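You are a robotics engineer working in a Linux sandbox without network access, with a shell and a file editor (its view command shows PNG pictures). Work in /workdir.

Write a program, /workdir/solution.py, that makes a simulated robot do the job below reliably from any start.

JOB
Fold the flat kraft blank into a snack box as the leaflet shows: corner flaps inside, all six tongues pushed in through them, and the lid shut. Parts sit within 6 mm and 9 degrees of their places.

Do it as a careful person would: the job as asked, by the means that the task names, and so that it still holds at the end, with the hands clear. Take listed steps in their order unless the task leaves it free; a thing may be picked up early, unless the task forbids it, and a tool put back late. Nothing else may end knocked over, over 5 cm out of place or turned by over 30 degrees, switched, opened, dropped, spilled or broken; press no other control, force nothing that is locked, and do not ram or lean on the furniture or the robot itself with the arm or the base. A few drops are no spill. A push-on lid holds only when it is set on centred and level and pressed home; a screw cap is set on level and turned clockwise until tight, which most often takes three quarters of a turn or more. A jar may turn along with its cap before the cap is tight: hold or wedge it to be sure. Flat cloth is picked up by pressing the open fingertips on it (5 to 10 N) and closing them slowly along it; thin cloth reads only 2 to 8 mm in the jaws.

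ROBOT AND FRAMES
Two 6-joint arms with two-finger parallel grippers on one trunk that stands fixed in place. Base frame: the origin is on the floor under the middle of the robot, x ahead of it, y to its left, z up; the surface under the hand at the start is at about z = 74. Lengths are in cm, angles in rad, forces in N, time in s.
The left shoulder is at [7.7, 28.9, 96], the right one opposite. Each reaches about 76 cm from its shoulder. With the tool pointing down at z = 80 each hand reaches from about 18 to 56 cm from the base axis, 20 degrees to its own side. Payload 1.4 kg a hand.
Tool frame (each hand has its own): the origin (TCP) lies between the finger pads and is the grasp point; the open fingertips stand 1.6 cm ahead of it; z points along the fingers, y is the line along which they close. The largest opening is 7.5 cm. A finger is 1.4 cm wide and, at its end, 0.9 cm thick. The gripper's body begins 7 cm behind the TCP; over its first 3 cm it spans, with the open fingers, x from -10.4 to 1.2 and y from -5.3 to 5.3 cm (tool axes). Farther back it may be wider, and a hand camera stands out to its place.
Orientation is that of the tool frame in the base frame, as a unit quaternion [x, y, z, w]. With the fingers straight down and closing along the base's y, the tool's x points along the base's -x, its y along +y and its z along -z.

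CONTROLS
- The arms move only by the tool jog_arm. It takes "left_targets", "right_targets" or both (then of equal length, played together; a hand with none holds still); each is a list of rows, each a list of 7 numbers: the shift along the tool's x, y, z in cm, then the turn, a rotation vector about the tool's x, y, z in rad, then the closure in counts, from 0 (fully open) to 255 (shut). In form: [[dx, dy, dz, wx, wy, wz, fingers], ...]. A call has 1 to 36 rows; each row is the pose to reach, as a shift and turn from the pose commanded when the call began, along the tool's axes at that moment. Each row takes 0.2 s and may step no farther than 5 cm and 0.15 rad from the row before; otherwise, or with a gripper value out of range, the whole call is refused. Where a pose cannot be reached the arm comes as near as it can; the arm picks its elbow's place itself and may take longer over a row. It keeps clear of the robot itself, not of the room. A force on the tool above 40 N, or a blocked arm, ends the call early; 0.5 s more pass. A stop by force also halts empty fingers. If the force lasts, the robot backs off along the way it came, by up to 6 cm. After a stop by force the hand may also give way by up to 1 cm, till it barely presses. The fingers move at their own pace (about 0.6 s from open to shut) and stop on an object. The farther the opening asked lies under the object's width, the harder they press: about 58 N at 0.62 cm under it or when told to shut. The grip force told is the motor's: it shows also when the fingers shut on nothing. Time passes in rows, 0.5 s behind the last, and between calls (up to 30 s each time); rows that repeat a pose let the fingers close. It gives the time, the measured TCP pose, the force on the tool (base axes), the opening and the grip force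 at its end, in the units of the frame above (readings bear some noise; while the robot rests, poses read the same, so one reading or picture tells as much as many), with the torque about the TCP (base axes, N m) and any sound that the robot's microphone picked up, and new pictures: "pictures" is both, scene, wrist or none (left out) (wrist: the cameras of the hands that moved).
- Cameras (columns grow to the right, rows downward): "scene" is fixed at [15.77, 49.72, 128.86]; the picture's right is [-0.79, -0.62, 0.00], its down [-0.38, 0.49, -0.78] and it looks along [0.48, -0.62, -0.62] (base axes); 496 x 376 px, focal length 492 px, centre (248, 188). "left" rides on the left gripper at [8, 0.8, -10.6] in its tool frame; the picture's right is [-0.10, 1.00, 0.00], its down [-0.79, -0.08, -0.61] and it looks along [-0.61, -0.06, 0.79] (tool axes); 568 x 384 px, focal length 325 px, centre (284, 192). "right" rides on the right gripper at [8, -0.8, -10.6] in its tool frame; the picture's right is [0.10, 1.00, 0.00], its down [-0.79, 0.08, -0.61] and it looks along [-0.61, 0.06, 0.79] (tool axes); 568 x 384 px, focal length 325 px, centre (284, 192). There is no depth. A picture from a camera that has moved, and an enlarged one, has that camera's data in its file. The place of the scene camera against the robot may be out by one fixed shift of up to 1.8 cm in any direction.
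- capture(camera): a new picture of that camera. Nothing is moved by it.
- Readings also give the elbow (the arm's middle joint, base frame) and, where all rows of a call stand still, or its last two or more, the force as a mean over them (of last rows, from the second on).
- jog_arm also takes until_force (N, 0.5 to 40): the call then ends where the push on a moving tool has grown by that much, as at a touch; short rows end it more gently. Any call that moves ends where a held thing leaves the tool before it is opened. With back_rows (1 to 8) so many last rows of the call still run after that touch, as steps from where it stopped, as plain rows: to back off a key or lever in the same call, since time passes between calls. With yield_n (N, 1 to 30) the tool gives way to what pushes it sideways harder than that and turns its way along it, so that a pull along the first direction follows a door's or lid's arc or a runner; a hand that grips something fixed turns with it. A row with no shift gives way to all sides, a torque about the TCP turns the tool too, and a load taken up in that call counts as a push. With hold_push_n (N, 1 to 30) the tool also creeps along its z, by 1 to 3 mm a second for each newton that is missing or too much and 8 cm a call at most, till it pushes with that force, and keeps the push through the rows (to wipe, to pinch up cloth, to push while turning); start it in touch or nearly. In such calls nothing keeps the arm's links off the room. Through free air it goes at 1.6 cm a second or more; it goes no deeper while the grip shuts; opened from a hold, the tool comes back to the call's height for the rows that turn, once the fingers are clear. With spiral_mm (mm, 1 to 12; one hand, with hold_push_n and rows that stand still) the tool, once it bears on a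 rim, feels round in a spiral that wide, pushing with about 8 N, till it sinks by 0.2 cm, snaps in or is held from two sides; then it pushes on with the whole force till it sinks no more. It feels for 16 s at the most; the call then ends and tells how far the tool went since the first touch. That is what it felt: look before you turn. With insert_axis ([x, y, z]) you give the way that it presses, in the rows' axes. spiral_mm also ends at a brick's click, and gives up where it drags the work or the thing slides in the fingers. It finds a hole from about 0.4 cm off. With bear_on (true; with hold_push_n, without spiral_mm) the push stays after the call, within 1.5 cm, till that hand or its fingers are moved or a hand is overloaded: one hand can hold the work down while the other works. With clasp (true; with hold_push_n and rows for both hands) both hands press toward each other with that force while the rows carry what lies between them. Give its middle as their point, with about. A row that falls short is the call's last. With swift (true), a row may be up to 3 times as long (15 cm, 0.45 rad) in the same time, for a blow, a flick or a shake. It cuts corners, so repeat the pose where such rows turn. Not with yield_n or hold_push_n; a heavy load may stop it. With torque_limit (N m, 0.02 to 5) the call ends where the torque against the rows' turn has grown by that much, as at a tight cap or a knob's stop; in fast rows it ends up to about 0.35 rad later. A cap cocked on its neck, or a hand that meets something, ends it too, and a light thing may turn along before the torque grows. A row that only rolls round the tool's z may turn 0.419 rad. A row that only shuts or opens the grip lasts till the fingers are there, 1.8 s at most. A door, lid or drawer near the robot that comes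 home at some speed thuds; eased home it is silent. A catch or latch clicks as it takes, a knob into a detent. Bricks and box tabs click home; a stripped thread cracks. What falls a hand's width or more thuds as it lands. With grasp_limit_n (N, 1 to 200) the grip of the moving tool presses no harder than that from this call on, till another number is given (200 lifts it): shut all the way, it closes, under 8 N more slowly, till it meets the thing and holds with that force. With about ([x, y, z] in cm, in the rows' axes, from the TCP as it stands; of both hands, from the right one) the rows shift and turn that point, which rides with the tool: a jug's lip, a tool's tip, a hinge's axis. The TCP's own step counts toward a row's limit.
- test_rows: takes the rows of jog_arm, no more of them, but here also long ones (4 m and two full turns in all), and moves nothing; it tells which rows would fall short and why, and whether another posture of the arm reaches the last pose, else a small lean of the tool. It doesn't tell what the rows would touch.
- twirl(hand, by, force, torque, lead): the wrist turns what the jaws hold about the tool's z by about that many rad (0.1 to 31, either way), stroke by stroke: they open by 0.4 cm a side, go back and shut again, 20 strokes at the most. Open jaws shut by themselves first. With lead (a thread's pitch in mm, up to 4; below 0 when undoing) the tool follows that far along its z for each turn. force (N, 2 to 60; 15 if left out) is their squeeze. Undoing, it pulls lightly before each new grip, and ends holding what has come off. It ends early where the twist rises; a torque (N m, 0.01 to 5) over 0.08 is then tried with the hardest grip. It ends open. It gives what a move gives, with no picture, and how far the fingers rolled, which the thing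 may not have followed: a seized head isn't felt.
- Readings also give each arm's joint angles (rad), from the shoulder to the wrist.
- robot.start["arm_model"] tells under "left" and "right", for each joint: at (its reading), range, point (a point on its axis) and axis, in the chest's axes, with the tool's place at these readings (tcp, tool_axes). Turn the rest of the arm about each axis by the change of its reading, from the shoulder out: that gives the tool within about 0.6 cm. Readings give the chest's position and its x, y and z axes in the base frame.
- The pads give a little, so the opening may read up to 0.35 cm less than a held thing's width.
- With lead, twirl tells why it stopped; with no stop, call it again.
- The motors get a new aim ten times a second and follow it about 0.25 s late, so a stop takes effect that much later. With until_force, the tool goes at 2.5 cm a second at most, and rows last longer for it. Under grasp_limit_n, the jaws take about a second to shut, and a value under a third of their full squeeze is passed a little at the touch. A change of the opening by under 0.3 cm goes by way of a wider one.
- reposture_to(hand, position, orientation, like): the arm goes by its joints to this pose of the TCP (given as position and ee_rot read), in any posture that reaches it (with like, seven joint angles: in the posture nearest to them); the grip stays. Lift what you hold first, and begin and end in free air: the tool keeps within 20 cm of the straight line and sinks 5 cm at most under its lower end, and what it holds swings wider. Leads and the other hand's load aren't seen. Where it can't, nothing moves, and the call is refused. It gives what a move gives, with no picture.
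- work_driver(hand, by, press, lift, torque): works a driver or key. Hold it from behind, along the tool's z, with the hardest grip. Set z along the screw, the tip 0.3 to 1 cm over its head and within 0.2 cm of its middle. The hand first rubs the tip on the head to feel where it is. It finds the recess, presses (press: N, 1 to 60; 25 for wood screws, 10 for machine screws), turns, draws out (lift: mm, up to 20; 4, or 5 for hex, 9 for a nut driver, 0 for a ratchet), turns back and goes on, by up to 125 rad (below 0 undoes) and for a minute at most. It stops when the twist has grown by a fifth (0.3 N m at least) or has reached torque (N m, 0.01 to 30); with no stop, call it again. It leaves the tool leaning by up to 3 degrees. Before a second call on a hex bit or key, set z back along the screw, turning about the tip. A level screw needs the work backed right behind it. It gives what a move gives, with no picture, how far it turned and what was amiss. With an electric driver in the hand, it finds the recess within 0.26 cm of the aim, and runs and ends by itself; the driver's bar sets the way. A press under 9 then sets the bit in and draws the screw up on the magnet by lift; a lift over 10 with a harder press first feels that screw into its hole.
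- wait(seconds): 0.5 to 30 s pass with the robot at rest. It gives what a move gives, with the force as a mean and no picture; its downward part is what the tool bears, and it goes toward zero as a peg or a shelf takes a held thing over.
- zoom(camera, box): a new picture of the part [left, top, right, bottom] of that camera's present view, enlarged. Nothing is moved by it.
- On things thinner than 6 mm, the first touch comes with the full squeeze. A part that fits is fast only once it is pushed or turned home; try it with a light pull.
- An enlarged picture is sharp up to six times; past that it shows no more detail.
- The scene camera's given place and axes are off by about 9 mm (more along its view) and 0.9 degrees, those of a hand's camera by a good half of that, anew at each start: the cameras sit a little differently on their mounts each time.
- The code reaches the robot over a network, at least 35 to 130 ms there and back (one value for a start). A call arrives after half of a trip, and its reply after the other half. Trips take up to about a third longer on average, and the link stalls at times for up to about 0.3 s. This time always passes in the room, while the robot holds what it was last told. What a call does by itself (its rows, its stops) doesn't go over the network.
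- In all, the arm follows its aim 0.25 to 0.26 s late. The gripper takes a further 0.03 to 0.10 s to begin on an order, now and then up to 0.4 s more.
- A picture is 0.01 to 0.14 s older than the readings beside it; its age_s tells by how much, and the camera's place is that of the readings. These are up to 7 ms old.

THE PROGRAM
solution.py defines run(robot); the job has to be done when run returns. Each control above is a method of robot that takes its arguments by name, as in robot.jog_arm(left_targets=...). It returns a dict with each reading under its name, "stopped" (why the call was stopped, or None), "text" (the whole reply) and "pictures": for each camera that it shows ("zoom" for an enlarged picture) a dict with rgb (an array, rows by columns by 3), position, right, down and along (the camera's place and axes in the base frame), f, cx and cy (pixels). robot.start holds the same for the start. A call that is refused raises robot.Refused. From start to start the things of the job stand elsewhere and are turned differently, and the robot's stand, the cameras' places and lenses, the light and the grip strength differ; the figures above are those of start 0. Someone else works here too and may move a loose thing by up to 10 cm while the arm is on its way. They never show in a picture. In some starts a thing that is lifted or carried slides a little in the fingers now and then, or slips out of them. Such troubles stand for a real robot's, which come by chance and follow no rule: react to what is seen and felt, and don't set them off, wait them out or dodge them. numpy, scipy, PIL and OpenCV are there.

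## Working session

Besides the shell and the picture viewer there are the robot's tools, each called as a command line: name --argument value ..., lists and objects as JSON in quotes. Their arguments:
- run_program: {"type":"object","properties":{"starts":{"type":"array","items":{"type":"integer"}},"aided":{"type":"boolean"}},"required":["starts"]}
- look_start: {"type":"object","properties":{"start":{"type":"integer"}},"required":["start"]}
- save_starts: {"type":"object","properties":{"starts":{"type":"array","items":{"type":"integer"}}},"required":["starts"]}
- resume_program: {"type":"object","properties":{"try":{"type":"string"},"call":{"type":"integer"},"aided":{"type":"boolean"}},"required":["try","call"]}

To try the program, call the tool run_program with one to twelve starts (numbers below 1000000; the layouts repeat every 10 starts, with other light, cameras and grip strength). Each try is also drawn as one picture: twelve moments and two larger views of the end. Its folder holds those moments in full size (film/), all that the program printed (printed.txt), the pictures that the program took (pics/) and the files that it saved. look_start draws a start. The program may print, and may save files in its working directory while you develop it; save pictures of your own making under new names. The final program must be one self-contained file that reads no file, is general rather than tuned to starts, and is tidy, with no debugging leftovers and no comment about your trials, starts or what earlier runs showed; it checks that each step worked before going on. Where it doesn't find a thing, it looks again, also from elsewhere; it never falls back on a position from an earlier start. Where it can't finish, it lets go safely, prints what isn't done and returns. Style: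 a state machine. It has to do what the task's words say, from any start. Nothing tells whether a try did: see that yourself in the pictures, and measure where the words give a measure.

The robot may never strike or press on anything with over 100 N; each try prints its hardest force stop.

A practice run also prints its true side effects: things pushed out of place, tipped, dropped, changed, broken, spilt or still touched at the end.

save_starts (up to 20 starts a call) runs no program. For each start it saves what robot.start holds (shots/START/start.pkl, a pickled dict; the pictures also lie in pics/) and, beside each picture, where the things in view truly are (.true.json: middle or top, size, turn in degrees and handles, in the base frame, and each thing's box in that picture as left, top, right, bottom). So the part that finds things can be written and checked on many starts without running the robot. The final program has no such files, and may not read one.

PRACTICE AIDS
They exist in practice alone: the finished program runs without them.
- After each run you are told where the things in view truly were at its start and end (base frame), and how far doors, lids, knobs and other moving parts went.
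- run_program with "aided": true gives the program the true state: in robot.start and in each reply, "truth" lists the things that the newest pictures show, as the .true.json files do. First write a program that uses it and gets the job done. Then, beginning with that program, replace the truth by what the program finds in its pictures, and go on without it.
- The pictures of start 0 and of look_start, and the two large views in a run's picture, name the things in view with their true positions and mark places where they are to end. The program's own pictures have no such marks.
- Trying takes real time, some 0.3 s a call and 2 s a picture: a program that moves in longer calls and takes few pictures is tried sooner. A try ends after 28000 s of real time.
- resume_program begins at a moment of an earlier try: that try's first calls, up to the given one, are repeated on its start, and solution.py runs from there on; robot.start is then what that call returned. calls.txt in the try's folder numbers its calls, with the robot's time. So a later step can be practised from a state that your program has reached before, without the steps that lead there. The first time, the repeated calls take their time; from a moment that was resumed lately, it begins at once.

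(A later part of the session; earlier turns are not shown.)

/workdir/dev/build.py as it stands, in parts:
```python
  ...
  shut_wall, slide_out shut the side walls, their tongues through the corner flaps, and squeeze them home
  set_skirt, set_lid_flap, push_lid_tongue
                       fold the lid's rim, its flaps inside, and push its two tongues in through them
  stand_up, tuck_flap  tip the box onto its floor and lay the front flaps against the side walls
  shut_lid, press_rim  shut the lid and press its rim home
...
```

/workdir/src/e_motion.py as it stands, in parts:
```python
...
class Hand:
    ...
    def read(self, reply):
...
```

```bash
cd /workdir; cat src/i_job.py
```

```text
from h_work import *  # DEV

# ---------------------------------------------------------------- the job


CORNER_FLAPS = ("frontflapL", "frontflapR", "backflapL", "backflapR")
WALL_TONGUES = ("fronttongue", "backtongue")
BENT = (62, 70)  # The angles within which a wall's tongue is left.
MOST_TRIES, MOST_TROUBLES = 9, 14


class Job(Work):
    """The state machine. Each state works at one part and ends with a look; the card as then seen tells the next."""

    def __init__(self, rig):
        super().__init__(rig, Card(Pose((50, -3, TABLE + 0.03)), AS_CUT), np.zeros((0, 3)))
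        self.table, self.found, self.unsure = None, False, False
        self.tries, self.misses, self.troubles, self.aims = Counter(), Counter(), 0, {}

    def run(self):
        """Gives what is not done, or None."""
        while True:
            state, part = self.next_state()
            if state is None:
                return None
            step = " ".join(filter(None, (state.__name__.replace("_", " "), part)))
            if self.tried(state, part) >= MOST_TRIES or self.troubles >= MOST_TROUBLES:
                return step
            DEV.state(self, state, part)  # DEV
            self.tries[state.__name__, part] += 1
            try:
                state(part)
                self.waver *= state == self.look_again
            except (Trouble, ValueError, IndexError) as trouble:  # The latter arise where pictures show too little.
                DEV.trouble(self, trouble)  # DEV
                print(f"{step}: {trouble}")
                self.troubles, self.waver, self.unsure = self.troubles + 1, self.waver + 1, True
                self.worked.update({part} & set(PANELS))
                self.release()

    def tried(self, state, part=None):
        return self.tries[state.__name__, part]

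    def release(self):
        """Stop pushing, let go, and draw both hands back from the card."""
        for hand in self.rig.hands:
            with suppress(Trouble):
                self.rig.press(hand, 0 * Z)
        for hand in self.rig.hands:
            if np.linalg.norm(card_skin(self.card, hand.pose.p) - hand.pose.p, axis=1).min() < 2.5:
                with suppress(Trouble):
                    self.rig.grip(hand, max(hand.gap, 1.5))
                    self.withdraw(hand)
            with suppress(Trouble):
                self.rig.move(hand, hand.target.shifted(2 * Z))

    def finish(self):
        for hand in self.rig.hands:
            with suppress(Trouble):
                self.park(hand)

    # Which state comes next.

    def next_state(self):
        if self.table is None:
            return (self.calibrate if self.found else self.find), None
        if self.unsure:
            return self.look_again, None
        if self.bent:
            return self.check_tongue, self.bent[0]
        if self.card.upright():
            return self.next_while_upright()
        if min(self.card.angles["floor"], self.card.angles["front"]) < 75:
            return self.next_while_open()
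        return self.next_while_on_back()

    def outside(self, state, part, low, high, angle=None):
        """Whether a part's angle calls for a state. The bounds widen a little with each further try."""
        slack = 0.5 * max(self.tried(state, part) - 1, 0)
        return not low - slack <= (self.card.angles[part] if angle is None else angle) <= high + slack

    def astray(self, goal, shift, degrees):
        apart, angle = self.card.pose.gap(goal)
        return apart > shift or angle > np.radians(degrees)

    def next_while_open(self):
        angles = self.card.angles
        begun = any(angles[flap] > 30 for flap in CORNER_FLAPS)
        if angles["floor"] < 10 and self.astray(self.folding_place(), *((2.5, 9) if begun else (1.2, 4))):
            return self.place, None
        for flap in CORNER_FLAPS:
            if self.outside(self.set_corner_flap, flap, 77, 95):
                return self.set_corner_flap, flap
        for side in "RL":
            if any(self.outside(self.bend_tongues, "wall" + side, *BENT, angles[end + side]) for end in WALL_TONGUES):
                return self.bend_tongues, "wall" + side
            if self.outside(self.lean_wall, "wall" + side, 50, 67):
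                return self.lean_wall, "wall" + side
        return self.roll_up, None

    def next_while_on_back(self):
        angles = self.card.angles
        for wall in ("wallL", "wallR"):
            if angles[wall] < (70 if self.tried(self.slide_out) else 79):
                return self.shut_wall, wall
        if angles["lidtongueL"] < 20 and angles["lidtongueR"] < 20:
            if not self.tried(self.slide_out) or self.astray(self.lid_place(), 2.5, 9):
                return self.slide_out, None
            for skirt in ("skirtR", "skirtL"):
                if self.outside(self.set_skirt, skirt, 85, 91.5):
                    return self.set_skirt, skirt
            for side in "RL":
                if self.outside(self.set_lid_flap, "lidflap" + side, max(89, angles["skirt" + side] + 0.5), 96.5):
                    return self.set_lid_flap, "lidflap" + side
        for side in "RL":
            if self.outside(self.push_lid_tongue, "lidtongue" + side, 28, 75):
                return self.push_lid_tongue, "lidtongue" + side
            if self.outside(self.tuck_lid_flap, "lidflap" + side, 0, 98):
                return self.tuck_lid_flap, "lidflap" + side
        return self.stand_up, None

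    def next_while_upright(self):
        if self.card.angles["lid"] < 25:
            if self.astray(self.standing_place(), 2.5, 7):
                return self.tuck_flap, "frontflapR"
            for flap in () if self.tried(self.shut_lid) else ("frontflapR", "frontflapL"):
                if not self.tried(self.tuck_flap, flap) or self.outside(self.tuck_flap, flap, 0, 97):
                    return self.tuck_flap, flap
        if self.card.angles["lid"] < 84:
            return self.shut_lid, None
        if not self.tried(self.press_rim, "lip"):
            return self.press_rim, "lip"
        for rim in ("lip", "skirtL", "skirtR"):
            if DEV.rims and not self.tried(self.press_rim, rim): return self.press_rim, rim  # DEV
            if self.outside(self.press_rim, rim, 81, 180):
                return self.press_rim, rim
        return None, None

    def folding_place(self):
        """Where the box is folded: lid toward the robot, back wall on the table, room on both sides."""
        x = max(self.table.edge + 11, np.clip(self.table.edge + 13.8, 48.5, 52))
        return Pose((x, max(self.lid_place().p[1], np.interp(x, (49, 52.5), (-3, 7))), TABLE + 0.03), turn(Z, 90))

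    def lid_place(self):
        """Where the lid is folded: all of it on the table."""
        y = np.clip(self.table.low[:, 1].max(initial=-99) + 22.3, -3, 9)
        return Pose((max(39, self.table.edge + 3.1) + PARTS["lip"][1][1], y, TABLE + 0.03), turn(Z, 90))

    def standing_place(self, heading=182):
        """Where the box is shut: on its floor, with its front toward the left hand."""
        floor = Pose((max(46, self.table.edge + 8), 9, TABLE + 0.03), turn(Z, heading))
        return floor @ self.card.frames["floor"].inv() @ self.card.pose

    # The states.

    def find(self, _):
        """Find the blank: with the fixed camera, then with the arms out of its way, then with each hand's."""
        rig, attempt = self.rig, (self.tried(self.find) - 1) % 4
        for hand in rig.hands if attempt else ():
            self.stand_aside(hand)
        if attempt > 1:
            self.go(rig.hands[attempt - 2], self.overlook(rig.hands[attempt - 2]))
        fit = find_card(self.card, rig.view(rig.hands[attempt - 2]) if attempt > 1 else rig.scene(), 180 if attempt else 60)
        DEV.note("found", fit.support(), fit.card.pose.p)  # DEV
        if fit.share() > 0.72 and fit.support()[0] > 200:
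            self.card, self.found = fit.card, True
            self.things = leaning_board(self.card.pose.p[0] + 13)

    def calibrate(self, _):
        """Look at the blank from many sides to learn where the hands truly are, and map the table."""
        rig, self.found = self.rig, False
        calibration = Calibration(rig.hands, self.card)
        for hand in rig.hands:
            self.stand_aside(hand)
        for hand in rig.hands:
            for pose in self.vantages(hand, 10):
                with suppress(Trouble):
                    self.go(hand, pose)
                    calibration.add_sight(hand, rig.view(hand))
            self.stand_aside(hand)
            if calibration.count(hand) < 8:
                raise Trouble(f"the {hand.name} camera does not see the blank stay in its place")
        self.card = self.seen = calibration.card
        self.go(rig.left, self.overlook(rig.left))
        self.sight(rig.left)
        self.table = Table(self.card, calibration.views())
        self.things, self.unsure = self.table.things, False

    def look_again(self, _):
        """Find out how the card lies after a trouble. If the hands' cameras failed to, the fixed one looks first."""
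        if self.tried(self.look_again) > 1:
            for hand in self.rig.hands:
                self.stand_aside(hand)
            scene = self.rig.scene()
            self.card = max((find_card(card, scene, 180) for card in (self.card, self.seen)), key=Fit.merit).card
        self.survey("back", [name for name in PANELS if self.card.angles[name] != self.seen.angles[name]])
        self.unsure, self.tries["look_again", None] = False, 0

    def place(self, _):
        self.survey("back", [self.drag(self.folding_place()), "lid"])

    def set_corner_flap(self, flap):
        _, point, way, _ = PARTS[flap]
        self.set_upright(flap, 86, (152, 81), PARTS[flap][0], (-2 * way[0], max(point[1], -7.6)), "floor")

    def bend_tongues(self, wall):
        """Raise a side wall and bend its tongues in."""
        side, hand = wall[-1], self.hand_at(wall)
        tongues = [end + side for end in WALL_TONGUES if not BENT[0] <= self.card.angles[end + side] <= BENT[1]]
        other, pin_at = self.rig.other(hand), (-2.5 * SIDES[side], 0)
        clamps = [tongue_clamp(hand, self.card.folded(**{wall: angle}), end + side, bend)
                  for end in WALL_TONGUES for angle, bend in ((93, 57), (80, 26))]
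        if self.card.angles[wall] < 69:
            self.fold(wall, 138, 77, "floor", pin_at, clamps)
        else:
            self.pin(other, [self.card], "floor", pin_at, [(touch.pose(), ONE_FINGER) for touch in clamps])
        for tongue in tongues:
            miss = np.clip(65 - self.card.angles[tongue], -6, 6) if self.card.angles[tongue] > 45 else 0
            self.aims[tongue] = np.clip(self.aims.get(tongue, 36) + 0.7 * miss, 28, 44)
            self.crease(tongue, HOLDS[self.misses[tongue] % len(HOLDS)], self.aims[tongue])
        self.unpin(other)
        self.survey(wall, [wall])

    def check_tongue(self, tongue):
        """Measure a tongue that has been bent. A lip that has dropped shows that neither of the lid's tongues holds."""
        if tongue.startswith("lid") and self.card.angles["lip"] < 75:
            self.card = self.seen = self.card.folded(lidtongueL=0, lidtongueR=0)
        else:
            self.gauge(tongue)
        self.misses[tongue] += self.card.angles[tongue] < 55
        self.bent.remove(tongue)

    def lean_wall(self, wall):
        """Leave a side wall leaning outward, for the corner flaps to pass its tongues."""
        self.set_upright(wall, 60, (125, 47), "floor", (-2.5 * SIDES[wall[-1]], 0), wall)

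    def roll_up(self, _):
        """Lift the front wall and roll it over, so that the floor rises too and the box lies on its back wall."""
        rig, card = self.rig, self.card
        cards = ([card.folded(front=front) for front in np.linspace(card.angles["front"], 90, 8)]
                 + [card.folded(front=90, floor=floor) for floor in np.linspace(card.angles["floor"], 90, 7)[1:]])
        roller, side = (rig.left, "L") if card.pose.p[1] > -1 else (rig.right, "R")
        holder, sign = rig.other(roller), roller.model.side
        lifts = [(Lift(roller, cards, "front", along, dip, (-lean, -lean / 2, 0, 0), 88, 1.5), 0.05 * lean)
                 for along, dip, lean in product((0, 2 * sign), (60, 70), (12, 16, 20, 24))]
        lift = self.pick(roller, [(lift, lift.stations + [lift.above], cost) for lift, cost in lifts], self.alone(roller))
        point, back = (sign, np.clip(card.pose.p[0] - self.table.edge - 0.5, 9.5, 11.3)), card.pose.R[:, 1]
        leaving = [Touch(cards[-1], card.at("back", point) + share * (6 * back + 5 * Z), Z,
                         ride=turn(card.pose.R[:, 0], 22 * share)) for share in (0.3, 0.6, 1)]
        axes = self.pin(holder, [card, cards[-1]], "back", point, [(touch.pose(), SHUT) for touch in lift.stations],
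                        choices=grid(holder, range(-50, 16, 10), (35, 40, 45, 50), range(60, 121, 10)), leaving=leaving)
        self.lift(roller, lift, 2)
        if (roller.pose.p - roller.target.p) @ lift.out < -0.7:
            self.worked.add("front")
            raise Trouble("the front wall does not rise")
        for touch in lift.over:
            roller.push = -(2.5 + 3.5 * touch.normal[2] ** 2) * touch.normal
            self.follow(roller, [touch], step=0.7)
            DEV.note("roll", touch.card.angles["floor"], roller.pose.p - roller.target.p)  # DEV
        self.seat(roller)
        DEV.note("rolled", roller.pose.p - roller.target.p, holder.pose.p - holder.target.p)  # DEV
        DEV.truth("rolled", "floor", "front", "wallL", "wallR")  # DEV
        if roller.pose.p[2] > roller.target.p[2] + 0.6:
            roller.push = 0 * Z
            self.follow(roller, lift.over[::-1], step=0.7)
            self.worked.update(("floor", "front"))
            self.card = card.folded(floor=35, front=35)
            raise Trouble("the floor does not come upright")
        shift = self.shove(roller, holder)
        rig.press(holder, 0 * Z)
        rig.move(holder, *[touch.pose(axes).shifted(shift) for touch in leaving])
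        self.park(holder)
        DEV.truth("unpinned", "floor", "front", "wallL", "wallR")  # DEV
        self.push_wall(side)

    def shove(self, roller, holder):
        """Slide the box in from the table's edge, over which its lid would tip it. Gives the shift."""
        rig, room, before = self.rig, self.card.pose.p[0] - self.table.edge, roller.pose.p
        if room > 13.3:
            return np.zeros(3)
        roller.push, holder.push = -2.5 * Z, 2.5 * X - 6 * Z
        rig.play({hand: hand.line([hand.target.shifted((15 - room) * X)], 0.25) for hand in (roller, holder)}, 2)
        holder.push = -8 * Z
        rig.play({holder: [(holder.goal, SHUT)]}, 2)
        self.seat(roller)
        shift = (roller.pose.p - before)[0] * X
        self.card = self.card.moved(self.card.pose.shifted(shift))
        DEV.note("shoved", roller.pose.p - before, roller.pose.p - roller.target.p, holder.pose.p - holder.target.p)  # DEV
        DEV.truth("shoved", "floor", "front", "wallL", "wallR")  # DEV
        return shift

    def seat(self, roller):
        """Bear down on the rolled box until its floor and its front wall rest on the corner flaps."""
        self.rig.press(roller, 2 * self.card.pose.R[:, 1] - 6 * Z)
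        self.rig.press(roller, -4 * Z)

    def wall_stroke(self, side, beside=None):
        wall, hand = "wall" + side, self.hand_at(side)
        stations = [bearing(self.card.folded(**{wall: angle}), wall, on_panel(wall, 0, 1.3))
                    for angle in np.linspace(self.card.angles[wall], 83, 3)]
        return stations, self.choose(hand, stations, *from_the_side(hand), beside)

    def push_wall(self, side):
        """While the other hand bears on the front wall, shut a side wall so that its tongues enter the flaps."""
        rig, hand = self.rig, self.hand_at(side)
        stations, axes = self.wall_stroke(side)
        self.go(hand, stations[0].pose(axes).shifted(2 * stations[0].normal))
        self.follow(hand, stations, axes, 0.4, 1)
        rig.press(hand, -1.5 * stations[-1].normal)
        DEV.truth("door", "floor", "front", "wall" + side, "frontflap" + side, "backflap" + side)  # DEV
        rig.press(hand, 0 * Z)
        self.withdraw(hand)
        self.unpin(rig.other(hand))
        self.survey("front", ["floor", "front", "wall" + side])

    def shut_wall(self, wall):
        side, hand = wall[-1], self.hand_at(wall)
        stations, axes = self.wall_stroke(side, self.alone(hand))
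        self.pin(self.rig.other(hand), [self.card], "front", on_panel("front", 0, 3.5),
                 [(touch.pose(axes), SHUT) for touch in stations], 5)
        self.push_wall(side)

    def slide_out(self, _):
        """Squeeze both side walls home, and slide the box away until the whole lid lies on the table."""
        self.clasp(glide(self.card.pose, self.lid_place(), 17, 1))
        self.survey("lid", ["wallL", "wallR"])

    def set_skirt(self, skirt):
        """Once the lip's flap stands beside the skirt, the lip is pinned flat to keep that flap out of the way."""
        base, y = ("lip", 25.3) if self.card.angles["lidflap" + skirt[-1]] > 45 else ("lid", 19)
        self.set_upright(skirt, 88, (149.5, 85), base, (-2.5 * SIDES[skirt[-1]], y), "lid")

    def set_lid_flap(self, flap):
        self.set_upright(flap, 92, (161.5, 91.5), "lip", (-2 * SIDES[flap[-1]], 25.3), "lid")

    def set_upright(self, name, rest, first_aims, base, pin_at, focus):
        """Lay a panel over, or bend it back, so that it stays at the rest angle.

        The first aims tell how far to go in each case. Each miss corrects the aim for the next try."""
        back = bool(self.card.angles[name] > rest)
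        aim = self.aims.get((name, back), first_aims[back])
        (self.lean_out if back else self.fold)(name, aim, rest, base, pin_at)
        self.unpin(self.rig.other(self.hand_at(name)))
        self.survey(focus, [name, "lip" if focus == "lid" else "front"])
        if self.card.angles[name] > 40:
            self.aims[name, back] = min(aim + np.clip(rest - self.card.angles[name], -10, 10) / (1 if back else 0.8), 174)

    def hold_lip(self, side):
        """Take the lip with the hand of the other side and hold it upright, its flaps inside the skirts.

        A lip that lies on the table is first brought within reach by tipping the box at a skirt."""
        rig, card, hand, skirt = self.rig, self.card, self.hand_at(side), "skirt" + side
        holder, tilt = rig.other(hand), 12 * (card.angles["lip"] < 30)
        tipped = [card.moved(hinge(card.creases["floor"][0], card.pose.R[:, 0], angle) @ card.pose)
                  for angle in np.linspace(tilt, 0, 6)]
        cards = [state.folded(lip=angle)
                 for state, angle in zip(tipped, np.linspace(min(card.angles["lip"] + 32, 90.5), 90.5, 6))]
        beside = [(tongue_poke(hand, cards[-1], "lidtongue" + side, POKE).pose(), OPEN)]
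        self.park(holder)
        if tilt:
            self.pinch(hand, *self.pinch_stroke(hand, tipped[::-1], skirt, -2, 1.2, 2, slants=(-45, 45)), 15)
            beside.append((hand.target, 2))
        else:
            self.park(hand)
        stations, axes = self.pinch_stroke(holder, cards, "lip", -3 * SIDES[side], 1.3, 5.5 if tilt else 3.5, beside,
                                           range(-45, 46, 5))
        self.pinch(holder, stations[:1], axes, 25)
        DEV.truth("taken", "lip", "lidflapL", "lidflapR", "skirtL", "skirtR"); DEV.shot(self)  # DEV
        if tilt:
            self.let_go(hand)
        self.follow(holder, stations[1:], axes, 0.5, 1)
        rig.press(holder, -2 * Z)

    def push_lid_tongue(self, tongue):
        holder = self.rig.other(self.hand_at(tongue))
        self.hold_lip(tongue[-1])
        self.poke(tongue)
        self.rig.press(holder, 0 * Z)
        self.let_go(holder)
        self.survey("lid", ["lip"])
        if self.card.angles["lip"] > 75:
            self.tuck_lid_flap("lidflap" + tongue[-1])

    def tuck_lid_flap(self, flap):
        """Pinch the end of a lid flap against its skirt. A flap that its tongue drags inward would land on the wall."""
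        hand, skirt = self.hand_at(flap), "skirt" + flap[-1]
        card = self.card.folded(**{skirt: 90, flap: 92})
        self.park(self.rig.other(hand))
        DEV.truth("untucked", "lip", skirt, flap, "lidtongue" + flap[-1], hand=hand)  # DEV
        self.pinch(hand, *self.pinch_stroke(hand, [card], skirt, 2.15, 0.7, 4, slants=(-25, 25)), 10)
        DEV.truth("pinched", "lip", skirt, flap, "lidtongue" + flap[-1], hand=hand); DEV.shot(self)  # DEV
        self.let_go(hand)
        DEV.truth("tuckedlid", "lip", skirt, flap, "lidtongue" + flap[-1], hand=hand)  # DEV
        self.survey("lid")

    def stand_up(self, _):
        """Take a skirt and tip the box on its lower edge from its back onto its floor, swinging it to suit the wrist."""
        card, hand, swing = self.card.folded(skirtR=90.5), self.rig.left, 70
        edge, end = card.creases["floor"][0], card.moved(self.standing_place(90 + swing)).creases["floor"][0]
        cards = [card.moved(hinge(edge, Z, swing * t).shifted(t * (end - edge))
                            @ hinge(edge, card.pose.R[:, 0], card.angles["floor"] * t) @ card.pose)
                 for t in np.linspace(0, 1, 13)]
        cards.append(cards[-1].moved(cards[-1].pose.shifted(cards[-1].pose.R[:, 2])))
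        self.park(self.rig.right)
        self.pinch(hand, *self.pinch_stroke(hand, cards, "skirtR", -1, 1.4, 2, slants=range(30, 56, 5)), 20)
        DEV.truth("stood", "lid", "lip", "skirtL", "skirtR"); DEV.shot(self, (-20, -50, 15))  # DEV
        self.rig.grip(hand, 2)
        self.rig.move(hand, hand.target.shifted(5 * self.card.pose.R[:, 2] + 1.5 * Z), step=0.7)
        self.survey("floor", ["lid"])

    def tuck_flap(self, flap):
        """Pinch a front flap against its side wall, for the tongue drags it inward on its way through.

        The fingers' wide side is kept raised, clear of the tongue. They also bring the box to its place."""
        hand, wall, card = self.rig.left, "wall" + flap[-1], self.card.folded(**{flap: 90})
        stations = [carry(card.moved(pose), wall, on_panel(wall, -0.5, 1), gap=4.5)
                    for pose in glide(card.pose, self.standing_place(), 4, 1)]
        choices = pinch_axes(wall, range(-50, 51, 5))
        self.park(self.rig.right)
        self.pinch(hand, stations, self.choose(hand, stations, choices[choices[:, :2, 0] @ PARTS[wall][2] < 0]), 12)
        DEV.truth("tucked", wall, flap, "fronttongue" + flap[-1], hand=hand); DEV.shot(self)  # DEV
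        self.let_go(hand)
        self.survey("floor", [flap])

    def shut_lid(self, _):
        """Straddle the ridge between lid and lip, and bear it down along its arc, which also holds the box in place."""
        rig, card = self.rig, self.card
        hand, across = rig.left, card.pose.R[:, 0]
        cards = [card.folded(lid=angle) for angle in np.linspace(card.angles["lid"], 90, 10)]
        stations = [Touch(state, state.creases["lip"][0], gap=2, lead=(0, 0, -0.9), without=("lid", "lip"),
                          ride=turn(across, np.interp(state.angles["lid"], (0, 90), (-25, 10)))) for state in cards]
        self.stand_aside(rig.right)
        axes = self.choose(hand, stations, np.array([turn(card.pose.R[:, 2], lean) @ aim(-Z, x=way * across)
                                                     for lean in range(-40, 41, 5) for way in (1, -1)]))
        self.go(hand, stations[0].pose(axes).backed(3), 2)
        self.confirm(hand)
        self.follow(hand, stations[:1], axes, 0.5)
        DEV.truth("on", "lid", "lip"); DEV.shot(self, (-20, -50, 15))  # DEV
        self.follow(hand, stations[1:], axes, 0.6)
        rig.press(hand, -7 * Z)
        DEV.truth("pressed", "lid", "lip", "skirtL", "skirtR", "lidtongueL", "lidtongueR")  # DEV
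        rig.press(hand, 0 * Z)
        self.withdraw(hand)
        self.survey("lid", ["lid"])

    def press_rim(self, name):
        """Press the lip against the front wall, so that the lid's tongues come free of the side walls,
        or press back a skirt that its tongue has pushed outward."""
        rig, card, hand = self.rig, self.card, self.rig.left
        point = on_panel(name, -2 if name == "lip" else 1.5, 0.7)
        stations = [bearing(card.folded(**{name: angle}), name, point) for angle in (84, 90)]
        normal = stations[0].normal
        before = Touch(card, stations[0].point + 1.5 * normal, normal)
        axes = self.choose(hand, stations + [before],
                           grid(hand, range(-135, 1, 15), range(15, 86, 10), range(-120, 121, 30)),
                           lambda R: R[:, :, 2] @ normal, self.alone(hand), free=True)
        self.pin(rig.right, [card], "lid", (-2 if name == "lip" else -2 * SIDES[name[-1]], 18),
                 [(touch.pose(axes), SHUT) for touch in stations])
        self.go(hand, before.pose(axes))
        self.follow(hand, stations[:1], axes, 0.4, 1)
        for force in (2, 4.5, 1, 4.5, 0):
            rig.press(hand, -force * normal)
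            rig.call("wait", seconds=1)
        DEV.shot(self, (-20, -50, 15))  # DEV
        self.follow(hand, [before], axes, 0.7)
        self.withdraw(hand)
        self.unpin(rig.right)
        DEV.truth("rimmed", "lid", "lip", "skirtL", "skirtR", "lidtongueL", "lidtongueR")  # DEV
        self.survey("lid", ["lid", name])


def run(robot):
    job = DEV.begin(robot) if DEV.resume else None  # DEV
    job = job or DEV.begin(robot, Job(Rig(robot)))  # DEV
    if not job:  # DEV
        job = Job(Rig(robot))  # DEDENT
    undone = job.run()
    job.finish()
    print(f"Not done: {undone}, and the steps after it." if undone else "The box is folded and shut.")
    DEV.end(job)  # DEV
```

```bash
cd /workdir; cp -r src dev/src_v2c; python3 - <<'E'
import re
s=open('dev/build.py').read()
old='''  set_skirt, set_lid_flap, push_lid_tongue
                       fold the lid's rim, its flaps inside, and push its two tongues in through them
'''
new='''  set_skirt, set_lid_flap, push_lid_tongue, tuck_lid_flap
                       fold the lid's rim, its flaps inside, and push its two tongues in through them
'''
assert old in s
open('dev/build.py','w').write(s.replace(old,new))
E
python3 dev/build.py /tmp/build_test.py; python3 dev/go.py "DEV.looks=('untucked','pinched','tuckedlid')"; cat solution.py; cat src/devhook.py
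```

```text
/tmp/build_test.py 2224 lines; longest 124
import sys,traceback
sys.path.insert(0,'/workdir/frozen/1797913474'); import i_job
sys.path.insert(0,'/workdir/dev')
from xp import *
DEV.verbose=False; DEV.looks=False
DEV.looks=('untucked','pinched','tuckedlid')
def run(robot):
    out=sys.stdout
    try: i_job.run(robot)
    except StopIteration: print('STOPPED',DEV.rig.robot.n)
    except Exception: traceback.print_exc(file=sys.stdout)
    sys.stdout=out
"""Development-only printing and checking against the truth."""
import numpy as np, time, pickle
class D:
    aided=True; fake=False; rig=None; shots=[]; verbose=True; looks=True; off=None; t0=time.time()
    def say(s,tag,hand,R,cost,worst):
        if s.verbose or worst>0.3:
            import xp; print(f'   {tag} {hand.name[0].upper()} {xp.aer(hand.model.side,R)} {cost:.1f}/{worst:.1f}')
    def note(s,tag,*v): print('  ',tag,*[np.round(x,2) if not isinstance(x,str) else x for x in v])
    def true(s,n=None):
        r=s.rig.robot; t=r.fresh(r.n if n is None else n)
        if 'back' in t: t['floor']=t.pop('back')
        return t
    def truth(s,tag,*names,hand=None):
        if not s.looks or s.fake or not s.aided or (s.looks is not True and tag not in s.looks): return
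        r=s.rig.robot; n=r.n+1; b=r.box
        for cam in ([hand.name,s.rig.other(hand).name,'scene'] if hand else ['scene','left','right']):
            s.rig.picture(cam); t=s.true(n); b=r.box
            if all(k in t for k in names): break
        print('  ',tag,*[f'{k}={t.get(k,"?")}' for k in names],f"box={b[0]['centre'][:2]} {b[0]['yaw']:.0f} t{b[0]['tilt']}" if b and b[1]>=n and not hand else '',f'gap={hand.opening} off={np.round(hand.pose.p-hand.target.p,2)}' if hand else '')
    def shot(s,w,eye=(-45,-10,30)):
        if s.fake:
            import viz; s.shots.append(viz.render(w.card,[(h.pose,h.gap) for h in w.rig.hands],eye,at=w.card.corners('back').mean(0)+[3,0,5]))
    def fitted(s,w,fit):
        import devkit; from a_geom import rotvec
        r=w.rig.robot; t=s.true(r.n-4); c=fit.card; F=c.frames['floor']
        show=[f"{n}={a:.0f}"+(f"({t[n]:.0f})" if n in t and abs(t[n]-a)>1.5 else '' if n in t else '?') for n,a in c.angles.items() if abs(a-w.card.angles[n])>2 or abs(t.get(n,a)-a)>2.5]
        print(f'  SEEN {r.n} t={time.time()-s.t0:.0f}',fit.support(),np.round(c.pose.p[:2],1),'%.1f'%np.degrees(np.arctan2(F.R[1,0],F.R[0,0])),*show)
        devkit.save(f'seen_{r.n}.png',np.hstack([devkit.draw(v,c,1.2) for v in fit.views]))
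        for v in fit.views: v.fields={}
        pickle.dump((w.card,[(v.rgb,v.f,v.centre,v.prior) for v in fit.views],t),open(f'seen_{r.n}.pkl','wb'))
    def sighted(s,w,hand,fit,error,free):
        import devkit
        print('   sight',fit.support(),np.round(error@hand.pose.p-hand.pose.p,2),*[round(fit.card.angles[n],1) for n in free])
        devkit.save(f'sight_{w.rig.robot.n}.png',devkit.draw(fit.views[0],fit.card,1.5))
    def table(s,t,wood,deep,pale,slope):
        import cv2
        im=np.zeros(wood.shape+(3,),'u1'); im[wood]=(150,110,60); im[deep]=(255,220,0); im[pale]=(200,200,255)
        im=cv2.resize(im[::-1,::-1],None,fx=2.4,fy=2.4,interpolation=0); uv=lambda x,y:(int((43.75-y)*4.8),int((81.75-x)*4.8))
        cv2.line(im,uv(t.edge,44),uv(t.edge,-44),(255,0,0)); cv2.line(im,uv(20,t.end),uv(90,t.end),(255,0,0)); cv2.line(im,uv(t.foot+44*slope,44),uv(t.foot-44*slope,-44),(255,0,0))
        for p in t.low: cv2.circle(im,uv(*p[:2]),1,(0,120,0),-1)
        s.map=im; cv2.imwrite('map.png',im[...,::-1])
        print(f'  TABLE edge {t.edge} end {t.end} foot {t.foot:.1f} slope {slope:.2f} low {len(t.low)} ymax {t.low[:,1].max(initial=-99)}')
    resume=None; stop=None; patch=None; cpu0=0
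    def begin(s,robot,job=None):
        import devkit,sys,os
        sys.stdout=open('log.txt','w',buffering=1); s.t0=time.time()
        if s.resume:
            job=pickle.load(open('/workdir/runs/%s/snap_%d.pkl'%s.resume,'rb')); job.__dict__.setdefault('worked',set()); job.__dict__.setdefault('waver',0); job.__dict__.setdefault('bent',[]); job.rig.robot=devkit.Proxy(robot,s.resume[1])
            if s.patch: s.patch(job)
        else: job.rig.robot=devkit.Proxy(robot)
        s.rig=job.rig; s.aided='truth' in robot.start
        return job
    def state(s,w,state,part):
        n=getattr(w.rig.robot,'n',0)
        if not s.fake: pickle.dump(w,open(f'snap_{n}.pkl','wb'))
        print(f'STATE {n} {state.__name__} {part or ""} t={time.time()-s.t0:.0f} cpu={time.process_time():.0f}')
        if s.stop and s.stop(w,state.__name__,part): raise StopIteration
    def trouble(s,w,e):
        import traceback
        print('TROUBLE',getattr(w.rig.robot,'n',0),str(e)[:200].replace('\n',' '),'<',' '.join(f.name for f in traceback.extract_tb(e.__traceback__)[1:]))
        if s.fake: raise StopIteration
    holds=None; dislike={}; rims=False
    def hold(s,tongue,hold,k):
        if s.holds and k==0: hold=s.holds[np.random.default_rng().integers(len(s.holds))]
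        print('   HOLD',tongue,hold,k); return hold
    def pretend(s,w):
        a=w.card.angles
        w.card=w.card.folded(**{k:v for k,v in dict(skirtL=87,skirtR=87,lidflapL=94,lidflapR=94,frontflapL=86,frontflapR=86,backflapL=86,backflapR=86).items() if a[k]>60})
        w.seen=w.card
    def gauged(s,w,tongue):
        print('   GAUGE',tongue,w.card.angles[tongue],s.true(w.rig.robot.n-12).get(tongue,'?'))
    def end(s,w):
        if s.fake: return
        r=w.rig.robot; pickle.dump(w,open(f'snap_{r.n}.pkl','wb')); n=r.n
        print(f'END {n} t={time.time()-s.t0:.0f} cpu={time.process_time():.0f}')
        if not s.aided: return
        import i_job as J
        w.rig.picture('scene')
        if w.card.upright():
            for h in w.rig.hands:
                for hd,dip,roll in ((-90,55,0),(-20,55,0),(-60,78,0)):
                    if all(k in s.true(n) for k in J.NAMES[1:]): break
                    try:
                        w.go(h,J.Touch(w.card,w.card.corners('lid').mean(0)-3*J.Z,lead=h.model.camera_in_hand()@(0,-6,28)).pose(J.held(h,hd,dip,roll))); w.rig.picture(h.name)
                    except J.Trouble: pass
                w.park(h)
        t=s.true(n); old=s.true(0); want=lambda k:36 if 'lidtongue' in k else 65 if 'tongue' in k else 90
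        bad=[k for k in J.NAMES[1:] if abs(old.get(k,0)-want(k))>9]
        print('FINAL','OK' if not bad else 'BAD '+','.join(bad),*[f"{k}={old.get(k,0):.0f}{'' if k in t else '?'}" for k in J.NAMES[1:]],r.box and (r.box[0]['centre'],r.box[0]['yaw'],r.box[0]['tilt']))
    def confirm(s,w,hand,view):
        import traceback
        st=[f.name for f in traceback.extract_stack()]; st=st[len(st)-st[::-1].index('run'):-2]
        pickle.dump((w.card,(view.rgb,view.f,view.centre,view.prior),hand.pose,hand.name,st),open(f'confirm_{w.rig.robot.n}.pkl','wb'))
    ways=None
    def way(s,w,hand,task,way):
        if s.ways is None: return
        room,start=task[:2]; J=np.vstack([np.linspace(a,b,20) for a,b in zip([start]+way,way)]); P=[hand.model.true_pose(q) for q in J]
        b=room.berth(J,np.array([p.p for p in P]),np.array([p.R for p in P])); s.ways.append((hand.name,round(b[0],1),round(b.min(),1),round(b[-1],1),len(way)))
    def store(s,w,view,tag):
        if s.fake: return
        r=w.rig.robot
        pickle.dump((w.card,[(view.rgb,view.f,view.centre,view.prior)],s.true(r.n-8)),open(f'{tag}_{r.n}.pkl','wb'))
DEV=D()
```

run_program --starts '[150,151,152,153,154,155,156,157,158,159]' --aided true

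```text
start 150: the program ran to its end; ended at 2160 s after 1247 calls; force stops 0; side effects: none; picture: runs/090_start150/film.png
truly, at the start (base frame, cm): kraft snack box middle [52.2, -5.7, 74.0], turned 25.0 degrees; large gold collar middle [43.5, -30.0, 75.7], turned -90.0 degrees; kraft snack box left front tongue middle [43.4, -14.1, 75.0], turned to -0.0 degrees (shut 65.0, open 0.0); kraft snack box left front corner flap middle [47.1, -17.5, 74.7], turned to -0.0 degrees (shut 90.0, open 0.0); kraft snack box left wall middle [43.2, -9.8, 74.7], turned to 12.0 degrees (shut 90.0, open 0.0); kraft snack box left back tongue middle [40.1, -7.0, 75.0], turned to -0.0 degrees (shut 65.0, open 0.0); kraft snack box left lid corner flap middle [33.3, 13.4, 74.3], turned to -0.0 degrees (shut 90.0, open 0.0); kraft snack box left lid tongue middle [34.6, 10.1, 74.4], turned to -0.0 degrees (shut 36.0, open 0.0); kraft snack box left lid skirt middle [36.5, 6.8, 74.3], turned to 12.0 degrees (shut 90.0, open 0.0); kraft snack box front wall middle [55.9, -13.6, 74.7], turned to 12.0 degrees (shut 90.0, open 0.0); kraft snack box lid lip middle [41.5, 17.2, 74.4], turned to 12.0 degrees (shut 90.0, open 0.0); kraft snack box left back corner flap middle [40.9, -1.5, 74.0], turned to 0.0 degrees (shut 90.0, open 0.0); small gold collar middle [61.0, -32.5, 75.5], turned -90.0 degrees; kraft snack box lid middle [44.6, 10.6, 74.0], turned to -0.0 degrees (shut 90.0, open 0.0); tower base middle [44.5, -49.5, 75.7], turned -90.0 degrees; kraft snack box back wall middle [48.4, 2.4, 74.0], turned to -0.0 degrees (shut 90.0, open 0.0)
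truly, at the end (base frame, cm): kraft snack box middle [58.1, -1.9, 79.7], turned 90.0 degrees; large gold collar middle [43.5, -30.0, 75.7], turned -90.0 degrees; kraft snack box left lid tongue middle [41.8, -9.5, 75.8], turned to -0.0 degrees (shut 36.0, open 0.0); kraft snack box left lid corner flap middle [41.2, -9.2, 75.7], turned to 92.2 degrees (shut 90.0, open 0.0); kraft snack box right lid corner flap middle [41.3, 5.6, 75.7], turned to 89.9 degrees (shut 90.0, open 0.0); kraft snack box right lid tongue middle [42.0, 5.5, 75.8], turned to 21.2 degrees (shut 36.0, open 0.0); kraft snack box left lid skirt middle [45.6, -9.5, 75.5], turned to 85.4 degrees (shut 90.0, open 0.0); kraft snack box right lid skirt middle [45.7, 5.7, 75.5], turned to 89.1 degrees (shut 90.0, open 0.0); kraft snack box right front tongue middle [53.0, 4.6, 83.8], turned to 66.6 degrees (shut 65.0, open 0.0); kraft tape roll middle [54.5, 34.5, 75.8], turned -90.0 degrees; kraft snack box lid lip middle [39.6, -1.8, 75.5], turned to 83.8 degrees (shut 90.0, open 0.0); kraft snack box left front corner flap middle [55.1, -8.7, 82.8], turned to 89.6 degrees (shut 90.0, open 0.0); kraft snack box left wall middle [55.0, -8.8, 79.8], turned to 89.6 degrees (shut 90.0, open 0.0); kraft snack box right front corner flap middle [55.2, 4.4, 82.8], turned to 99.3 degrees (shut 90.0, open 0.0); kraft snack box left back tongue middle [52.7, -8.1, 76.0], turned to 68.9 degrees (shut 65.0, open 0.0); kraft snack box right wall middle [55.1, 5.1, 79.8], turned to 87.3 degrees (shut 90.0, open 0.0)
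truly, parts that move: kraft snack box left front tongue turns from 65 (shut) to 0 (open) degrees: -0 at the start, -0 to 94.2 on the way, 70.9 at the end; kraft snack box left front corner flap turns from 90 (shut) to 0 (open) degrees: -0 at the start, -0 to 149.9 on the way, 89.6 at the end; kraft snack box left wall turns from 90 (shut) to 0 (open) degrees: 12 at the start, 12 to 137.1 on the way, 89.6 at the end; kraft snack box left back tongue turns from 65 (shut) to 0 (open) degrees: -0 at the start, -0 to 88.6 on the way, 68.9 at the end; kraft snack box left lid corner flap turns from 90 (shut) to 0 (open) degrees: -0 at the start, -0.1 to 159.6 on the way, 92.2 at the end; kraft snack box left lid tongue turns from 36 (shut) to 0 (open) degrees: -0 at the start, -0 to -0 on the way, -0 at the end; kraft snack box left lid skirt turns from 90 (shut) to 0 (open) degrees: 12 at the start, 11.9 to 148.9 on the way, 85.4 at the end; kraft snack box front wall turns from 90 (shut) to 0 (open) degrees: 12 at the start, 0.5 to 91.1 on the way, 88.2 at the end

start 151: the program ran to its end; ended at 1878 s after 1045 calls; force stops 0; side effects: none; picture: runs/090_start151/film.png
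truly, at the start (base frame, cm): kraft snack box middle [54.8, -3.7, 74.0], turned 19.0 degrees; kraft snack box left lid tongue middle [39.0, 13.8, 74.4], turned to -0.0 degrees (shut 36.0, open 0.0); kraft snack box left lid corner flap middle [38.0, 17.2, 74.3], turned to -0.0 degrees (shut 90.0, open 0.0); kraft snack box left lid skirt middle [40.5, 10.3, 74.3], turned to 12.0 degrees (shut 90.0, open 0.0); kraft snack box left front tongue middle [45.2, -11.2, 75.0], turned to -0.0 degrees (shut 65.0, open 0.0); kraft snack box left front corner flap middle [48.5, -15.0, 74.7], turned to -0.0 degrees (shut 90.0, open 0.0); kraft snack box left wall middle [45.5, -6.9, 74.7], turned to 12.0 degrees (shut 90.0, open 0.0); kraft snack box left back tongue middle [42.6, -3.8, 75.0], turned to -0.0 degrees (shut 65.0, open 0.0); kraft snack box lid lip middle [46.6, 20.2, 74.4], turned to 12.0 degrees (shut 90.0, open 0.0); kraft snack box left back corner flap middle [44.1, 1.6, 74.0], turned to 0.0 degrees (shut 90.0, open 0.0); kraft snack box lid middle [49.0, 13.3, 74.0], turned to -0.0 degrees (shut 90.0, open 0.0); large gold collar middle [53.5, -25.0, 75.7], turned -90.0 degrees; kraft snack box back wall middle [51.9, 4.7, 74.0], turned to -0.0 degrees (shut 90.0, open 0.0); kraft snack box front wall middle [57.7, -12.0, 74.7], turned to 12.0 degrees (shut 90.0, open 0.0); kraft snack box right lid corner flap middle [55.2, 23.1, 74.3], turned to -0.0 degrees (shut 90.0, open 0.0); kraft snack box right lid tongue middle [56.5, 19.8, 74.4], turned to -0.0 degrees (shut 36.0, open 0.0)
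truly, at the end (base frame, cm): kraft snack box right lid tongue middle [42.2, 11.7, 78.6], turned to 36.0 degrees (shut 36.0, open 0.0); kraft snack box right lid skirt middle [42.1, 7.9, 79.0], turned to 90.6 degrees (shut 90.0, open 0.0); kraft snack box lid lip middle [49.3, 14.3, 78.9], turned to 84.1 degrees (shut 90.0, open 0.0); kraft snack box right wall middle [42.7, 7.9, 77.1], turned to 90.3 degrees (shut 90.0, open 0.0); kraft snack box front wall middle [49.3, 14.0, 77.2], turned to 88.6 degrees (shut 90.0, open 0.0); kraft snack box lid middle [49.6, 8.3, 80.4], turned to 91.3 degrees (shut 90.0, open 0.0); large gold collar middle [53.5, -25.0, 75.7], turned -90.0 degrees; kraft snack box right back corner flap middle [43.0, 3.8, 76.9], turned to 90.0 degrees (shut 90.0, open 0.0); kraft snack box left lid corner flap middle [56.7, 13.0, 78.8], turned to 91.2 degrees (shut 90.0, open 0.0); kraft snack box left lid tongue middle [56.6, 12.3, 78.6], turned to 33.5 degrees (shut 36.0, open 0.0); kraft snack box back wall middle [49.9, 2.5, 77.3], turned to 89.0 degrees (shut 90.0, open 0.0); kraft snack box left lid skirt middle [57.1, 8.6, 79.0], turned to 90.4 degrees (shut 90.0, open 0.0); tower base middle [54.5, -44.5, 75.7], turned -90.0 degrees; kraft tape roll middle [64.5, 39.5, 75.8], turned -90.0 degrees; small gold collar middle [71.0, -27.5, 75.5], turned -90.0 degrees
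truly, parts that move: kraft snack box left lid tongue turns from 36 (shut) to 0 (open) degrees: -0 at the start, -0 to 76.8 on the way, 33.5 at the end; kraft snack box left lid corner flap turns from 90 (shut) to 0 (open) degrees: -0 at the start, -0.1 to 159.9 on the way, 91.2 at the end; kraft snack box left lid skirt turns from 90 (shut) to 0 (open) degrees: 12 at the start, 12 to 152.5 on the way, 90.4 at the end; kraft snack box left front tongue turns from 65 (shut) to 0 (open) degrees: -0 at the start, -0 to 89 on the way, 64.7 at the end; kraft snack box left front corner flap turns from 90 (shut) to 0 (open) degrees: -0 at the start, -0 to 154.1 on the way, 90 at the end; kraft snack box left wall turns from 90 (shut) to 0 (open) degrees: 12 at the start, 12 to 139.1 on the way, 90.3 at the end; kraft snack box left back tongue turns from 65 (shut) to 0 (open) degrees: -0 at the start, -0 to 99.3 on the way, 67.7 at the end; kraft snack box lid lip turns from 90 (shut) to 0 (open) degrees: 12 at the start, 0 to 91.7 on the way, 84.1 at the end

start 152: the program ran to its end; ended at 2318 s after 1334 calls; force stops 0; side effects: none; picture: runs/090_start152/film.png
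truly, at the start (base frame, cm): kraft snack box middle [55.7, -0.2, 74.0], turned 23.0 degrees; kraft snack box left back tongue middle [43.6, -1.1, 75.0], turned to -0.0 degrees (shut 65.0, open 0.0); kraft snack box left front tongue middle [46.6, -8.3, 75.0], turned to -0.0 degrees (shut 65.0, open 0.0); kraft snack box left wall middle [46.7, -4.1, 74.7], turned to 11.9 degrees (shut 90.0, open 0.0); kraft snack box left front corner flap middle [50.2, -11.9, 74.7], turned to -0.0 degrees (shut 90.0, open 0.0); kraft snack box left back corner flap middle [44.6, 4.3, 74.0], turned to 0.0 degrees (shut 90.0, open 0.0); kraft snack box left lid tongue middle [38.7, 16.1, 74.4], turned to -0.0 degrees (shut 36.0, open 0.0); kraft snack box left lid skirt middle [40.5, 12.8, 74.3], turned to 12.0 degrees (shut 90.0, open 0.0); kraft snack box left lid corner flap middle [37.5, 19.5, 74.3], turned to -0.0 degrees (shut 90.0, open 0.0); large gold collar middle [53.5, -25.0, 75.7], turned -90.0 degrees; kraft snack box front wall middle [59.2, -8.3, 74.7], turned to 11.8 degrees (shut 90.0, open 0.0); kraft snack box back wall middle [52.2, 8.0, 74.0], turned to -0.0 degrees (shut 90.0, open 0.0); kraft snack box lid lip middle [45.8, 23.0, 74.4], turned to 12.0 degrees (shut 90.0, open 0.0); kraft snack box lid middle [48.7, 16.3, 74.0], turned to -0.0 degrees (shut 90.0, open 0.0); kraft snack box right back corner flap middle [60.2, 10.9, 74.0], turned to 0.0 degrees (shut 90.0, open 0.0); kraft snack box right wall middle [64.8, 3.6, 74.7], turned to 11.9 degrees (shut 90.0, open 0.0)
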